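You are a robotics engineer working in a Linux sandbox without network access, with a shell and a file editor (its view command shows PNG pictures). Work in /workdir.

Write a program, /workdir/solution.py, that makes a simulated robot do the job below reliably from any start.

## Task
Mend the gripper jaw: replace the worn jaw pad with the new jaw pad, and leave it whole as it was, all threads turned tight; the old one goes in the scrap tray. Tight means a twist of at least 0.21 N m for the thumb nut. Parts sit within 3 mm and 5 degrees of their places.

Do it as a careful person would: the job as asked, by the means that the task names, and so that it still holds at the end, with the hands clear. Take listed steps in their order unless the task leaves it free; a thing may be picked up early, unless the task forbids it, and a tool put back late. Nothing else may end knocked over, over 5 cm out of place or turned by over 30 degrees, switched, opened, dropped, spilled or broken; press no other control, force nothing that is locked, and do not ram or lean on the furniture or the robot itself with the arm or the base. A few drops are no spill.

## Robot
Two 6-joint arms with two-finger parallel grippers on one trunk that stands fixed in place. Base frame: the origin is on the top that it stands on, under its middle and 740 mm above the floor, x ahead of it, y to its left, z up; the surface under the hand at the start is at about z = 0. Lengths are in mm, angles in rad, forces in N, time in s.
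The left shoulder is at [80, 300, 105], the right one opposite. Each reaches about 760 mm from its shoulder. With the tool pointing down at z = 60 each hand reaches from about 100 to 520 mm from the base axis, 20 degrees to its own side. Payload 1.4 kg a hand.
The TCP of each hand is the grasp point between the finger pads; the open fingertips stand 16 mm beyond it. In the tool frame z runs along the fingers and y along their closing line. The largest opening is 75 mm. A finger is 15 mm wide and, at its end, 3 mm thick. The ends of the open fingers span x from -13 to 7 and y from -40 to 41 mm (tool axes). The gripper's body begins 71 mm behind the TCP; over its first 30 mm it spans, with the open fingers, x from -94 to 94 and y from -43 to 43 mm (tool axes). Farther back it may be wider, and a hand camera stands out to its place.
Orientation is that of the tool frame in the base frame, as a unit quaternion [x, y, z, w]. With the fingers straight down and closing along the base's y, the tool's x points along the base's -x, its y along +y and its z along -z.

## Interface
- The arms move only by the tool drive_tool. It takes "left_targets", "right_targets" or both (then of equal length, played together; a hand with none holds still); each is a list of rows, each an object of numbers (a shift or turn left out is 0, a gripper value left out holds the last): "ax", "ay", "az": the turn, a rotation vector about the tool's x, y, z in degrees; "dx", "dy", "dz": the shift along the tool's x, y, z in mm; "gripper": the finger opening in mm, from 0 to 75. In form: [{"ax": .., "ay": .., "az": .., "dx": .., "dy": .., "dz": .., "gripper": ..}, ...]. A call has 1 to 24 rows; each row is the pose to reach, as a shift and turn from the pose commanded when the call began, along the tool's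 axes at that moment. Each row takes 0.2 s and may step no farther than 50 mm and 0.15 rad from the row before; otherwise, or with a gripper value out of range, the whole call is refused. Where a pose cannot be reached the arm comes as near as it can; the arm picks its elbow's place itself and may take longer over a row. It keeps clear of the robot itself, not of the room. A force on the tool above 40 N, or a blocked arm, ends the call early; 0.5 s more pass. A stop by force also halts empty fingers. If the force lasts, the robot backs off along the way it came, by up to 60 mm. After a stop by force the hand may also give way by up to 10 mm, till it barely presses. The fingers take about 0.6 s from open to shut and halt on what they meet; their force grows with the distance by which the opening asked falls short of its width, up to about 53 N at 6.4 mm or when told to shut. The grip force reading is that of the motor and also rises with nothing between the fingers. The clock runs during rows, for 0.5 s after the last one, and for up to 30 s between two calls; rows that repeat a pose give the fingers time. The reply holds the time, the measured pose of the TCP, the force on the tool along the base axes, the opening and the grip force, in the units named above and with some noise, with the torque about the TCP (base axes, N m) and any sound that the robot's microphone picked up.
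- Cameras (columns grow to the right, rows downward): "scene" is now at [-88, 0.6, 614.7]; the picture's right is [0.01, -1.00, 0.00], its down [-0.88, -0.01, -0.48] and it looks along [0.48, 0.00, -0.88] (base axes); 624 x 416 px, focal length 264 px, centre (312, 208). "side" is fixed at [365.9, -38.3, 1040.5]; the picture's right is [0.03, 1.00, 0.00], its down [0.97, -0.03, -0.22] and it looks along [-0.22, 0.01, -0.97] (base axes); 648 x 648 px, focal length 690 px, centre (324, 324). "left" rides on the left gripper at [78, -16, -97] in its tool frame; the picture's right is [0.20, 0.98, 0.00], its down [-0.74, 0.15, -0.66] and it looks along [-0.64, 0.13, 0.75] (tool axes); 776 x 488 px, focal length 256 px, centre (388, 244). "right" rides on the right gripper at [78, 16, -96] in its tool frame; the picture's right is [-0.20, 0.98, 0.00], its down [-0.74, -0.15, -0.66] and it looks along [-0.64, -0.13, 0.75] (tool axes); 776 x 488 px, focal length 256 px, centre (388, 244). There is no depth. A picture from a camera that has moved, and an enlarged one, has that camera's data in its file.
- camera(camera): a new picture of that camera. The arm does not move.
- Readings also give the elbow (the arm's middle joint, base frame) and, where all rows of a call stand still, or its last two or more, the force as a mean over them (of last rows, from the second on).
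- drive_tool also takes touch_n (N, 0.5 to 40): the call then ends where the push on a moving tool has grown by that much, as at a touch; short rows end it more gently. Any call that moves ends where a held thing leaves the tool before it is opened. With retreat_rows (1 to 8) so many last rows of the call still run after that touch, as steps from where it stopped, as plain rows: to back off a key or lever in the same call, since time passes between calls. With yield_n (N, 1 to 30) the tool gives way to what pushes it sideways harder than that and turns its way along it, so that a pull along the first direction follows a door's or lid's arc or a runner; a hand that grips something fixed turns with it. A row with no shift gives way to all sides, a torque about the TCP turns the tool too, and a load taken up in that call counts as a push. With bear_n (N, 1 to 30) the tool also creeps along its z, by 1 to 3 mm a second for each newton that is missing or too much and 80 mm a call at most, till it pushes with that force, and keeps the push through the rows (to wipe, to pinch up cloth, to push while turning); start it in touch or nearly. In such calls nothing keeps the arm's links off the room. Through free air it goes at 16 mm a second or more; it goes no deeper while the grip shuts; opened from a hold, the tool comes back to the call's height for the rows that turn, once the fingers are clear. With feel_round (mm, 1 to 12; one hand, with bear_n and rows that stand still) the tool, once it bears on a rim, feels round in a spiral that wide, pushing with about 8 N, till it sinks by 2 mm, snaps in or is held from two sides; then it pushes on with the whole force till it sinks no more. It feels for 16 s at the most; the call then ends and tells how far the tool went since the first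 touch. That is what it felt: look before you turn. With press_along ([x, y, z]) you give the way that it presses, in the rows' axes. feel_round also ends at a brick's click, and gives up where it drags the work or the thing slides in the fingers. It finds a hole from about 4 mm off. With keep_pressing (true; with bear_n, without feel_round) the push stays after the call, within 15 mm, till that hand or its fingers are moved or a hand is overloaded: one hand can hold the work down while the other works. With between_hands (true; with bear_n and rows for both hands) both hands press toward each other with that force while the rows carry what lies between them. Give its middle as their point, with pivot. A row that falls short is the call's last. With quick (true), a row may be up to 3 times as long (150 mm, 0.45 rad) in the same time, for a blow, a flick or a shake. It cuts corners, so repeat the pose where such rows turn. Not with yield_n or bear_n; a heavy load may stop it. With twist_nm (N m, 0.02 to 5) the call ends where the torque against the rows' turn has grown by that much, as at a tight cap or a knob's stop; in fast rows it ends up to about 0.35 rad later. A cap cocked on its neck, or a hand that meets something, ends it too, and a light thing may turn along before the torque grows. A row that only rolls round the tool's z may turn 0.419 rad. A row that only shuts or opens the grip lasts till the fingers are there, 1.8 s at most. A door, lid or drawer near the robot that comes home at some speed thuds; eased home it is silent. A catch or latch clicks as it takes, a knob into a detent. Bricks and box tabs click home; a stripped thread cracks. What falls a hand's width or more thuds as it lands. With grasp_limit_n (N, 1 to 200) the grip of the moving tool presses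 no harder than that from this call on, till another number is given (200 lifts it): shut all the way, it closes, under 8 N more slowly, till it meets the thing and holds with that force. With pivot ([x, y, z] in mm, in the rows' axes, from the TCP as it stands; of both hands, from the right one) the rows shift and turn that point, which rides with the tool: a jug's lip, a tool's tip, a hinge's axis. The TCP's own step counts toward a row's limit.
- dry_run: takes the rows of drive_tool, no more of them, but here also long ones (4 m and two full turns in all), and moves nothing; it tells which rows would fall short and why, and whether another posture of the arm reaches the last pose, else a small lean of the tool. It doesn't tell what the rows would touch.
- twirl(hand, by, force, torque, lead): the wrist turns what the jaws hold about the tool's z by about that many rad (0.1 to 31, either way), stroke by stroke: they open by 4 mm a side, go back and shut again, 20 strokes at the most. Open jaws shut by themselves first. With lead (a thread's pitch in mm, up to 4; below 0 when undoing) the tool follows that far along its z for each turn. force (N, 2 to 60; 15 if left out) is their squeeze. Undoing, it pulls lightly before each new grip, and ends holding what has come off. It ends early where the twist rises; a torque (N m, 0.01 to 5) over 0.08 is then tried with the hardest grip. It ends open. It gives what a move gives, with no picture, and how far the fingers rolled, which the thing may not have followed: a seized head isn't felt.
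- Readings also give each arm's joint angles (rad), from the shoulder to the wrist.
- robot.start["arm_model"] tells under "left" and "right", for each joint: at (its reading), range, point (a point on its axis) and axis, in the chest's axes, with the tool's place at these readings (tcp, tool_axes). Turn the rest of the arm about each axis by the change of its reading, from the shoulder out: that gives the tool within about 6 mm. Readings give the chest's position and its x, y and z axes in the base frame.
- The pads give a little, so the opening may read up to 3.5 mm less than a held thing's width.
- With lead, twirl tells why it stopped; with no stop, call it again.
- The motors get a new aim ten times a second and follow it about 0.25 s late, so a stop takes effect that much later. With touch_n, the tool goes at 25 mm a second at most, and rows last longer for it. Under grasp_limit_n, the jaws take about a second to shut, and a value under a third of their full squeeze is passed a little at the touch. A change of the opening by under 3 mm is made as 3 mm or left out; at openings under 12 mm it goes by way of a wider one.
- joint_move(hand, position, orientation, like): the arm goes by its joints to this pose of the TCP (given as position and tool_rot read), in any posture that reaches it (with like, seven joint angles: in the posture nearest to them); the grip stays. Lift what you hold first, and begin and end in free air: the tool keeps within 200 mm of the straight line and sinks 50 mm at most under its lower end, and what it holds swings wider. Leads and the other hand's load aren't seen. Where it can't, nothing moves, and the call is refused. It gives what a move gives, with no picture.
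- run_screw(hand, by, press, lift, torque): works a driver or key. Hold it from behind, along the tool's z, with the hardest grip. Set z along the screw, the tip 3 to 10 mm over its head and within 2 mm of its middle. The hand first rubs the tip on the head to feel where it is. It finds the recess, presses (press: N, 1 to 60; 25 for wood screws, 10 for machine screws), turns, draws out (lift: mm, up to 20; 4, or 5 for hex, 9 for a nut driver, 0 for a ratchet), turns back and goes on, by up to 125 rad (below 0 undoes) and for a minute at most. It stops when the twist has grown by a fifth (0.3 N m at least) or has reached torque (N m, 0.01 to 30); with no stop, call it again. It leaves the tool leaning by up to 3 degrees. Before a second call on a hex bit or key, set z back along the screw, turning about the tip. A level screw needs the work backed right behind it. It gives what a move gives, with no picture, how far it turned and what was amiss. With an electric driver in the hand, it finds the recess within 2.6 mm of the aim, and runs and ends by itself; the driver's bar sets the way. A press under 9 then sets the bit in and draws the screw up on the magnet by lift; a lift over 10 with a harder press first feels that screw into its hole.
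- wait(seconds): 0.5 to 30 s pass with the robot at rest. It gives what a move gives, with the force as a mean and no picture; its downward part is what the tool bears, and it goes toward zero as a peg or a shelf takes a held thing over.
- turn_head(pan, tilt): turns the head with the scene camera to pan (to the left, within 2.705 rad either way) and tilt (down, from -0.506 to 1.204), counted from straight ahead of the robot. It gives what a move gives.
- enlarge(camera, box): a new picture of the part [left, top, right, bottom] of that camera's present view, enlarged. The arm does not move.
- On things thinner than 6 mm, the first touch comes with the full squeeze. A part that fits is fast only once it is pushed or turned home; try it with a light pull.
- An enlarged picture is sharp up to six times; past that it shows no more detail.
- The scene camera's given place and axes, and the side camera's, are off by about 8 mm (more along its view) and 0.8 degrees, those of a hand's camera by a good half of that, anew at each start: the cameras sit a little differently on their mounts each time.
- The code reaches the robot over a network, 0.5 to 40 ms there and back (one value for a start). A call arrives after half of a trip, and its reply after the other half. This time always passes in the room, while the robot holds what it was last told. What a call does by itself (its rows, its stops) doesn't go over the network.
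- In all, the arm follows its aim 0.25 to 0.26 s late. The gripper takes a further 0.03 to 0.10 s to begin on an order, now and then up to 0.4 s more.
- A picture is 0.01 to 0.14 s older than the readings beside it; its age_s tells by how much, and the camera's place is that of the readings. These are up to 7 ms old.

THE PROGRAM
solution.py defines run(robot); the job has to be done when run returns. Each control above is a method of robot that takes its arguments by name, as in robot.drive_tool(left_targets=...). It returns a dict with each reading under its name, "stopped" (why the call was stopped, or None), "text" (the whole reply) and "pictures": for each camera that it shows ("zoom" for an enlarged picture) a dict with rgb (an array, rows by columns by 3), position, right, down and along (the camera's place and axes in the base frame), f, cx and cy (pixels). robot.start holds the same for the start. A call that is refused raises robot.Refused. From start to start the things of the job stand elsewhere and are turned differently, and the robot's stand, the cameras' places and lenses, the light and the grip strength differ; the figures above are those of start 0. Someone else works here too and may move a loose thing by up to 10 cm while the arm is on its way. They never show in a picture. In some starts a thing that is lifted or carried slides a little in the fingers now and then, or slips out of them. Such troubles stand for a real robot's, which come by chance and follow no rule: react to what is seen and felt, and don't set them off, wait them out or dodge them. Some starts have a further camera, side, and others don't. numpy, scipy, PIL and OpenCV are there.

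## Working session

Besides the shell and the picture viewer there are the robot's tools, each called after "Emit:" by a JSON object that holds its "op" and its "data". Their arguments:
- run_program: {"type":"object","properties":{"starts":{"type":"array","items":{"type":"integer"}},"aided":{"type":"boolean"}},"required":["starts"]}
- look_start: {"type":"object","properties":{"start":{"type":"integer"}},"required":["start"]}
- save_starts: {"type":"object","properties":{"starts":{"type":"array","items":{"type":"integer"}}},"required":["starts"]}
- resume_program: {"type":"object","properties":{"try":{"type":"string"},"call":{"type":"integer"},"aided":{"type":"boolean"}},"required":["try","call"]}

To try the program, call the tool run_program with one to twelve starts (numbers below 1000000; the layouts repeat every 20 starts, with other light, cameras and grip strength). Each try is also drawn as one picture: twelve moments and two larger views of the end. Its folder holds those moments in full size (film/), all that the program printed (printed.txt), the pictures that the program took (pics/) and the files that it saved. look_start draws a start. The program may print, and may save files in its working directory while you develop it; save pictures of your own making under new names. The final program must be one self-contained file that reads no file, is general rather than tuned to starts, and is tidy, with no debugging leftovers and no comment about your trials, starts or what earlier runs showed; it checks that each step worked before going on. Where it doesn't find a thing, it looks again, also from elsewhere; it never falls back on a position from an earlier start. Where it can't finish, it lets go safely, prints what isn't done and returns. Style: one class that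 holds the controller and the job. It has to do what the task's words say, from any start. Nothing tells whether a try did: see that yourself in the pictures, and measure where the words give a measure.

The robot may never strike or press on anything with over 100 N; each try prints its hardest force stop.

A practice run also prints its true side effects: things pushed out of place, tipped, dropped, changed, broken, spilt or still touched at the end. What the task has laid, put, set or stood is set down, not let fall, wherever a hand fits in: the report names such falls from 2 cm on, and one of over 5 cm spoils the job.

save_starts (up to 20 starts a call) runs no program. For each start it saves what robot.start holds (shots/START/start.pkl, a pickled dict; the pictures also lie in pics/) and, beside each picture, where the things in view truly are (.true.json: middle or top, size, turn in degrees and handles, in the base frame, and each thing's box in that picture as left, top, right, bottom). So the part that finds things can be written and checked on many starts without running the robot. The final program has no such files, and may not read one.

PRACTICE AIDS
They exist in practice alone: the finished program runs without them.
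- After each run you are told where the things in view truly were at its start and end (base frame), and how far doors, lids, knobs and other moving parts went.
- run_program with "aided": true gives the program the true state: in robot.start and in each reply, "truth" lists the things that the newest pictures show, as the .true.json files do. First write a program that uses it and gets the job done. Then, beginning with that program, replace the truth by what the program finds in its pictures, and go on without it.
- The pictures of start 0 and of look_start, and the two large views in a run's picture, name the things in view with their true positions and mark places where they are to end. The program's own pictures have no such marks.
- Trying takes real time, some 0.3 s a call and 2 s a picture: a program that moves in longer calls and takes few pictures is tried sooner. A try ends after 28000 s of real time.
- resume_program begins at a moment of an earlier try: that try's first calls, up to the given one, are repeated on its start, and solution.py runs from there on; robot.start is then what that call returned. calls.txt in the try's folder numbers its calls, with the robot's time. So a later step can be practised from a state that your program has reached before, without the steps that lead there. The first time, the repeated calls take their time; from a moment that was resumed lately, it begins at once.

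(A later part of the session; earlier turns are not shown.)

Emit:
{"op": "run_program", "data": {"starts": [200,205,202,207,212,213,206,211,217,214], "aided": true}}

```text
start 200: the program ran to its end; ended at 763 s after 511 calls; force stops 0; side effects: none; picture: runs/034_start200/film.png
truly, at the start (base frame, mm): new jaw pad middle [252.0, 298.0, 13.0], turned -57.0 degrees; clamp frame middle [250.0, -30.0, 38.0], turned -90.0 degrees; thumb nut middle [250.0, 60.0, 55.0], turned -90.0 degrees; thumb nut middle [250.0, -120.0, 55.0], turned -90.0 degrees; worn jaw pad middle [250.0, -30.0, 42.0], turned -90.0 degrees; jaw scrap top [260.0, -320.0, 4.0], turned -90.0 degrees; scrap tray middle [260.0, -320.0, 18.0], turned -90.0 degrees; marker pen middle [620.0, 440.0, 9.0], turned -75.0 degrees; leaflet middle [455.0, 8.0, 133.0], turned -86.0 degrees; folding rule middle [620.0, -510.0, 17.0], turned -97.0 degrees
truly, at the end (base frame, mm): new jaw pad middle [177.0, -427.0, 17.0], turned -52.0 degrees; clamp frame middle [401.0, -378.0, 5.0], turned 90.0 degrees; thumb nut middle [160.0, 144.0, 12.0], turned -10.0 degrees; thumb nut middle [147.0, -137.0, 12.0], turned -79.0 degrees; worn jaw pad middle [261.0, -320.0, 17.0], turned 90.0 degrees; jaw scrap top [260.0, -320.0, 4.0], turned -90.0 degrees; scrap tray middle [260.0, -320.0, 18.0], turned -90.0 degrees; folding rule middle [620.0, -510.0, 17.0], turned -97.0 degrees; marker pen middle [620.0, 440.0, 9.0], turned -75.0 degrees
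Mishap: the new pad has slipped out of the fingers.
Mishap: TEST ROLLED DROP.
Mishap: there is no room to turn the new pad over.
Mishap: there is no room to turn the new pad over.
Mishap: there is no room to turn the new pad over.
Mishap: there is no room to turn the new pad over.
Mishap: there is no room to turn the new pad over.
Mishap: there is no room to turn the new pad over.
Mishap: there is no room to turn the new pad over.
Mishap: there is no room to turn the new pad over.
Mishap: there is no room to turn the new pad over.
Mishap: there is no room to turn the new pad over.
Mishap: there is no room to turn the new pad over.
Stopped: the job makes no headway. Not done: new pad home; frame home; left nut home; right nut home

start 205: the program ran to its end; ended at 1151 s after 1033 calls; force stops 0; side effects: none; picture: runs/034_start205/film.png
truly, at the start (base frame, mm): new jaw pad middle [72.0, 165.0, 13.0], turned -160.0 degrees; clamp frame middle [250.0, 70.0, 38.0], turned -90.0 degrees; thumb nut middle [250.0, 160.0, 55.0], turned -90.0 degrees; thumb nut middle [250.0, -20.0, 55.0], turned -90.0 degrees; worn jaw pad middle [250.0, 70.0, 42.0], turned -90.0 degrees; jaw scrap top [260.0, -220.0, 4.0], turned -90.0 degrees; scrap tray middle [260.0, -220.0, 18.0], turned -90.0 degrees; leaflet middle [468.0, 127.0, 133.0], turned -77.0 degrees; folding rule middle [620.0, -410.0, 17.0], turned -97.0 degrees; marker pen middle [620.0, 540.0, 9.0], turned -75.0 degrees
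truly, at the end (base frame, mm): new jaw pad middle [72.0, 165.0, 13.0], turned -160.0 degrees; clamp frame middle [288.0, 424.0, 5.0], turned 30.0 degrees; thumb nut middle [250.0, 303.0, 12.0], turned -54.0 degrees; thumb nut middle [160.0, -118.0, 12.0], turned -44.0 degrees; worn jaw pad middle [262.0, -219.0, 17.0], turned -90.0 degrees; jaw scrap top [260.0, -220.0, 4.0], turned -90.0 degrees; scrap tray middle [260.0, -220.0, 18.0], turned -90.0 degrees; folding rule middle [620.0, -410.0, 17.0], turned -97.0 degrees; leaflet middle [488.0, 137.0, 133.0], turned -83.0 degrees; marker pen middle [620.0, 540.0, 9.0], turned -75.0 degrees
Mishap: the worn pad is not where it was put.
Mishap: the new pad is out of reach.
Mishap: the new pad is out of reach.
Mishap: the new pad is out of reach.
Mishap: the new pad is out of reach.
Mishap: the new pad is out of reach.
Mishap: the new pad is out of reach.
Mishap: the new pad is out of reach.
Mishap: the new pad is out of reach.
Mishap: the new pad is out of reach.
Mishap: the new pad is out of reach.
Mishap: the new pad is out of reach.
Mishap: the new pad is out of reach.
Mishap: the new pad is out of reach.
Stopped: the job makes no headway. Not done: new pad home; frame home; left nut home; right nut home

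start 202: the program ran to its end; ended at 1100 s after 781 calls; force stops 0; side effects: none; picture: runs/034_start202/film.png
truly, at the start (base frame, mm): new jaw pad middle [259.0, 240.0, 13.0], turned 96.0 degrees; clamp frame middle [250.0, -30.0, 38.0], turned -90.0 degrees; thumb nut middle [250.0, 60.0, 55.0], turned -90.0 degrees; thumb nut middle [250.0, -120.0, 55.0], turned -90.0 degrees; worn jaw pad middle [250.0, -30.0, 42.0], turned -90.0 degrees; jaw scrap top [260.0, -320.0, 4.0], turned -90.0 degrees; scrap tray middle [260.0, -320.0, 18.0], turned -90.0 degrees; leaflet middle [571.0, -144.0, 133.0], turned -84.0 degrees; marker pen middle [620.0, 440.0, 9.0], turned -75.0 degrees; folding rule middle [620.0, -510.0, 17.0], turned -97.0 degrees
truly, at the end (base frame, mm): new jaw pad middle [250.0, -31.0, 42.0], turned 90.0 degrees; clamp frame middle [250.0, -31.0, 38.0], turned -90.0 degrees; thumb nut middle [250.0, 60.0, 62.0], turned -40.0 degrees; thumb nut middle [250.0, -120.0, 62.0], turned -77.0 degrees; worn jaw pad middle [262.0, -320.0, 17.0], turned 90.0 degrees; jaw scrap top [260.0, -320.0, 4.0], turned -90.0 degrees; scrap tray middle [260.0, -320.0, 18.0], turned -90.0 degrees; folding rule middle [620.0, -510.0, 17.0], turned -97.0 degrees; marker pen middle [620.0, 440.0, 9.0], turned -75.0 degrees
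Mishap: TEST DROP at row 3 of 6.
Mishap: the frame was stopped on its way down.
Mishap: TEST DROP at row 3 of 20.
Mishap: the left nut is not where it was.
Mishap: the left nut is not where it was.
Mishap: the left nut is not where it was.
The jaw is mended.

start 207: the program ran to its end; ended at 1370 s after 778 calls; force stops 0; side effects: none; picture: runs/034_start207/film.png
truly, at the start (base frame, mm): new jaw pad middle [212.0, 393.0, 13.0], turned -170.0 degrees; clamp frame middle [200.0, 70.0, 38.0], turned -90.0 degrees; thumb nut middle [200.0, 160.0, 55.0], turned -90.0 degrees; thumb nut middle [200.0, -20.0, 55.0], turned -90.0 degrees; worn jaw pad middle [200.0, 70.0, 42.0], turned -90.0 degrees; jaw scrap top [210.0, -220.0, 4.0], turned -90.0 degrees; leaflet middle [505.0, 121.0, 133.0], turned -82.0 degrees; folding rule middle [570.0, -410.0, 17.0], turned -97.0 degrees; scrap tray middle [210.0, -220.0, 18.0], turned -90.0 degrees; marker pen middle [570.0, 540.0, 9.0], turned -75.0 degrees
truly, at the end (base frame, mm): new jaw pad middle [212.0, 393.0, 13.0], turned -170.0 degrees; clamp frame middle [199.0, 70.0, 38.0], turned -90.0 degrees; thumb nut middle [237.0, 284.0, 12.0], turned 43.0 degrees; thumb nut middle [75.0, -205.0, 12.0], turned 143.0 degrees; worn jaw pad middle [200.0, 70.0, 42.0], turned -90.0 degrees; jaw scrap top [210.0, -220.0, 4.0], turned -90.0 degrees; scrap tray middle [210.0, -220.0, 18.0], turned -90.0 degrees; leaflet middle [505.0, 121.0, 133.0], turned -82.0 degrees; folding rule middle [570.0, -410.0, 17.0], turned -97.0 degrees; marker pen middle [570.0, 540.0, 9.0], turned -75.0 degrees
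Mishap: TEST DROP at row 10 of 20.
Stopped: the right nut was not found. Not done: frame on the table; worn pad in the tray; new pad home; left nut home; right nut home

start 212: the program ran to its end; ended at 1120 s after 800 calls; force stops 0; side effects: none; picture: runs/034_start212/film.png
truly, at the start (base frame, mm): new jaw pad middle [194.0, 197.0, 13.0], turned -89.0 degrees; clamp frame middle [300.0, 20.0, 38.0], turned -90.0 degrees; thumb nut middle [300.0, 110.0, 55.0], turned -90.0 degrees; thumb nut middle [300.0, -70.0, 55.0], turned -90.0 degrees; worn jaw pad middle [300.0, 20.0, 42.0], turned -90.0 degrees; jaw scrap top [310.0, -270.0, 4.0], turned -90.0 degrees; scrap tray middle [310.0, -270.0, 18.0], turned -90.0 degrees; folding rule middle [670.0, -460.0, 17.0], turned -97.0 degrees; leaflet middle [583.0, 2.0, 133.0], turned -105.0 degrees; marker pen middle [670.0, 490.0, 9.0], turned -75.0 degrees
truly, at the end (base frame, mm): new jaw pad middle [88.0, 129.0, 13.0], turned -102.0 degrees; clamp frame middle [360.0, 265.0, 5.0], turned -29.0 degrees; thumb nut middle [272.0, 226.0, 12.0], turned -24.0 degrees; thumb nut middle [203.0, -157.0, 12.0], turned 21.0 degrees; worn jaw pad middle [308.0, -270.0, 17.0], turned -91.0 degrees; jaw scrap top [310.0, -270.0, 4.0], turned -90.0 degrees; scrap tray middle [310.0, -270.0, 18.0], turned -90.0 degrees
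Mishap: TEST ROLLED DROP.
Mishap: the new pad is out of reach.
Mishap: the new pad is out of reach.
Mishap: the new pad is out of reach.
Mishap: the new pad is out of reach.
Mishap: the new pad is out of reach.
Mishap: the new pad is out of reach.
Mishap: the new pad is out of reach.
Mishap: the new pad is out of reach.
Mishap: the new pad is out of reach.
Mishap: the new pad is out of reach.
Mishap: the new pad is out of reach.
Mishap: the new pad is out of reach.
Stopped: the job makes no headway. Not done: new pad home; frame home; left nut home; right nut home

start 213: the program ran to its end; ended at 898 s after 669 calls; force stops 0; side effects: none; picture: runs/034_start213/film.png
truly, at the start (base frame, mm): new jaw pad middle [135.0, 64.0, 13.0], turned 10.0 degrees; clamp frame middle [300.0, -80.0, 38.0], turned -90.0 degrees; thumb nut middle [300.0, 10.0, 55.0], turned -90.0 degrees; thumb nut middle [300.0, -170.0, 55.0], turned -90.0 degrees; worn jaw pad middle [300.0, -80.0, 42.0], turned -90.0 degrees; jaw scrap top [310.0, -370.0, 4.0], turned -90.0 degrees; scrap tray middle [310.0, -370.0, 18.0], turned -90.0 degrees; leaflet middle [580.0, -153.0, 133.0], turned -97.0 degrees; marker pen middle [670.0, 390.0, 9.0], turned -75.0 degrees; folding rule middle [670.0, -560.0, 17.0], turned -97.0 degrees
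truly, at the end (base frame, mm): new jaw pad middle [300.0, -80.0, 42.0], turned 90.0 degrees; clamp frame middle [299.0, -80.0, 38.0], turned -90.0 degrees; thumb nut middle [300.0, 10.0, 62.0], turned 13.0 degrees; thumb nut middle [300.0, -170.0, 62.0], turned -37.0 degrees; worn jaw pad middle [310.0, -371.0, 17.0], turned 89.0 degrees; jaw scrap top [310.0, -370.0, 4.0], turned -90.0 degrees; scrap tray middle [310.0, -370.0, 18.0], turned -90.0 degrees
Mishap: TEST DROP at row 13 of 15.
The jaw is mended.

start 206: the program ran to its end; ended at 1091 s after 836 calls; force stops 0; side effects: none; picture: runs/034_start206/film.png
truly, at the start (base frame, mm): new jaw pad middle [192.0, 176.0, 13.0], turned -81.0 degrees; clamp frame middle [300.0, -80.0, 38.0], turned -90.0 degrees; thumb nut middle [300.0, 10.0, 55.0], turned -90.0 degrees; thumb nut middle [300.0, -170.0, 55.0], turned -90.0 degrees; worn jaw pad middle [300.0, -80.0, 42.0], turned -90.0 degrees; jaw scrap top [310.0, -370.0, 4.0], turned -90.0 degrees; scrap tray middle [310.0, -370.0, 18.0], turned -90.0 degrees; marker pen middle [670.0, 390.0, 9.0], turned -75.0 degrees; leaflet middle [620.0, -35.0, 133.0], turned -85.0 degrees; folding rule middle [670.0, -560.0, 17.0], turned -97.0 degrees
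truly, at the end (base frame, mm): new jaw pad middle [300.0, -79.0, 42.0], turned -90.0 degrees; clamp frame middle [300.0, -79.0, 38.0], turned -90.0 degrees; thumb nut middle [300.0, 10.0, 62.0], turned 15.0 degrees; thumb nut middle [300.0, -170.0, 62.0], turned -31.0 degrees; worn jaw pad middle [309.0, -369.0, 17.0], turned 90.0 degrees; jaw scrap top [310.0, -370.0, 4.0], turned -90.0 degrees; scrap tray middle [310.0, -370.0, 18.0], turned -90.0 degrees
Mishap: the frame has slipped out of the fingers.
Mishap: TEST ABUT.
Mishap: TEST DROP at row 0 of 3.
Mishap: the frame is not where it was.
Mishap: TEST DROP at row 6 of 20.
The jaw is mended.

start 211: the program ran to its end; ended at 826 s after 460 calls; force stops 0; side effects: none; picture: runs/034_start211/film.png
truly, at the start (base frame, mm): new jaw pad middle [168.0, 210.0, 13.0], turned 59.0 degrees; clamp frame middle [200.0, -80.0, 38.0], turned -90.0 degrees; thumb nut middle [200.0, 10.0, 55.0], turned -90.0 degrees; thumb nut middle [200.0, -170.0, 55.0], turned -90.0 degrees; worn jaw pad middle [200.0, -80.0, 42.0], turned -90.0 degrees; jaw scrap top [210.0, -370.0, 4.0], turned -90.0 degrees; scrap tray middle [210.0, -370.0, 18.0], turned -90.0 degrees; marker pen middle [570.0, 390.0, 9.0], turned -75.0 degrees; leaflet middle [496.0, -71.0, 133.0], turned -109.0 degrees; folding rule middle [570.0, -560.0, 17.0], turned -97.0 degrees
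truly, at the end (base frame, mm): new jaw pad middle [168.0, 210.0, 13.0], turned 59.0 degrees; clamp frame middle [200.0, -80.0, 38.0], turned -90.0 degrees; thumb nut middle [118.0, 119.0, 12.0], turned 31.0 degrees; thumb nut middle [-126.0, 100.0, 14.0], turned 132.0 degrees; worn jaw pad middle [200.0, -80.0, 42.0], turned -90.0 degrees; jaw scrap top [210.0, -370.0, 4.0], turned -90.0 degrees; scrap tray middle [210.0, -370.0, 18.0], turned -90.0 degrees; marker pen middle [570.0, 390.0, 9.0], turned -75.0 degrees; folding rule middle [570.0, -560.0, 17.0], turned -97.0 degrees; leaflet middle [496.0, -71.0, 133.0], turned -109.0 degrees
Mishap: TEST DROP at row 3 of 20.
Stopped: the right nut was not found. Not done: frame on the table; worn pad in the tray; new pad home; left nut home; right nut home

start 217: the program ran to its end; ended at 1246 s after 906 calls; force stops 0; side effects: none; picture: runs/034_start217/film.png
truly, at the start (base frame, mm): new jaw pad middle [229.0, 283.0, 13.0], turned -53.0 degrees; clamp frame middle [300.0, 20.0, 38.0], turned -90.0 degrees; thumb nut middle [300.0, 110.0, 55.0], turned -90.0 degrees; thumb nut middle [300.0, -70.0, 55.0], turned -90.0 degrees; worn jaw pad middle [300.0, 20.0, 42.0], turned -90.0 degrees; jaw scrap top [310.0, -270.0, 4.0], turned -90.0 degrees; scrap tray middle [310.0, -270.0, 18.0], turned -90.0 degrees; leaflet middle [511.0, 10.0, 133.0], turned -94.0 degrees; folding rule middle [670.0, -460.0, 17.0], turned -97.0 degrees; marker pen middle [670.0, 490.0, 9.0], turned -75.0 degrees
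truly, at the end (base frame, mm): new jaw pad middle [300.0, 20.0, 42.0], turned -90.0 degrees; clamp frame middle [300.0, 20.0, 38.0], turned -90.0 degrees; thumb nut middle [300.0, 110.0, 62.0], turned -91.0 degrees; thumb nut middle [300.0, -70.0, 62.0], turned 26.0 degrees; worn jaw pad middle [309.0, -272.0, 17.0], turned -91.0 degrees; jaw scrap top [310.0, -270.0, 4.0], turned -90.0 degrees; scrap tray middle [310.0, -270.0, 18.0], turned -90.0 degrees
Mishap: TEST DROP at row 0 of 8.
Mishap: TEST DROP at row 2 of 16.
Mishap: the left nut has slipped out of the fingers.
Mishap: TEST DROP at row 2 of 5.
The jaw is mended.

start 214: the program ran to its end; ended at 933 s after 707 calls; force stops 0; side effects: none; picture: runs/034_start214/film.png
truly, at the start (base frame, mm): new jaw pad middle [201.0, 337.0, 13.0], turned -56.0 degrees; clamp frame middle [300.0, 20.0, 38.0], turned -90.0 degrees; thumb nut middle [300.0, 110.0, 55.0], turned -90.0 degrees; thumb nut middle [300.0, -70.0, 55.0], turned -90.0 degrees; worn jaw pad middle [300.0, 20.0, 42.0], turned -90.0 degrees; jaw scrap top [310.0, -270.0, 4.0], turned -90.0 degrees; scrap tray middle [310.0, -270.0, 18.0], turned -90.0 degrees; leaflet middle [543.0, -81.0, 133.0], turned -94.0 degrees; folding rule middle [670.0, -460.0, 17.0], turned -97.0 degrees; marker pen middle [670.0, 490.0, 9.0], turned -75.0 degrees
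truly, at the end (base frame, mm): new jaw pad middle [300.0, 20.0, 42.0], turned -90.0 degrees; clamp frame middle [300.0, 21.0, 38.0], turned -90.0 degrees; thumb nut middle [300.0, 110.0, 62.0], turned 103.0 degrees; thumb nut middle [300.0, -70.0, 62.0], turned -95.0 degrees; worn jaw pad middle [312.0, -271.0, 17.0], turned -90.0 degrees; jaw scrap top [310.0, -270.0, 4.0], turned -90.0 degrees; scrap tray middle [310.0, -270.0, 18.0], turned -90.0 degrees
Mishap: TEST ABUT.
Mishap: TEST DROP at row 4 of 15.
Mishap: TEST DROP at row 0 of 10.
The jaw is mended.
```

```bash
cd /workdir/dev; ls; wc -l src/*; cat mk.sh; ls /workdir/runs | tail -20
```

```text
__pycache__
base0.py
bundle.py
core.py
e1.py
e2.py
e3.py
e4.py
e5.py
e6.py
e7.py
ex.py
ex2.py
ex3.py
exp_base.py
feas.py
fing1.py
fing2.py
hv.py
kin1.py
load.py
mk.sh
model.py
mont.py
pm.py
shim.py
show.py
slides.py
spots.py
src
src_old1
src_old2
src_old3
src_old4
state_nut0.pkl
state_nut1.pkl
state_nuts_off.pkl
state_pad_up.pkl
t1.py
t2.py
t3.py
t4.py
t5.py
t6.py
t7.py
vf.py
vis.py
wf.py
x1.py
x10.py
x11.py
x12.py
x13.py
x14.py
x15.py
x16.py
x18.py
x2.py
x3.py
x4.py
x5.py
x6.py
x7.py
x8.py
x9.py
  167 src/a_geometry.py
  271 src/b_vision.py
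  130 src/c_things.py
  260 src/d_control.py
  275 src/e_seeing.py
  248 src/f_handling.py
   98 src/g_nuts.py
  127 src/h_job.py
 1576 total
#!/bin/bash
# mk.sh [experiment file]: builds solution.py, with the shim if an experiment is given
cd /workdir/dev; cat src/[a-z]_*.py > core.py
if [ -n "$1" ]; then cat core.py shim.py "$1" > ../solution.py; else cp core.py ../solution.py; fi
python -m py_compile ../solution.py
029_start13
029_start5
030_start101
030_start102
030_start107
030_start114
031_start107
031_start114
032_start107
033_start1
034_start200
034_start202
034_start205
034_start206
034_start207
034_start211
034_start212
034_start213
034_start214
034_start217
```

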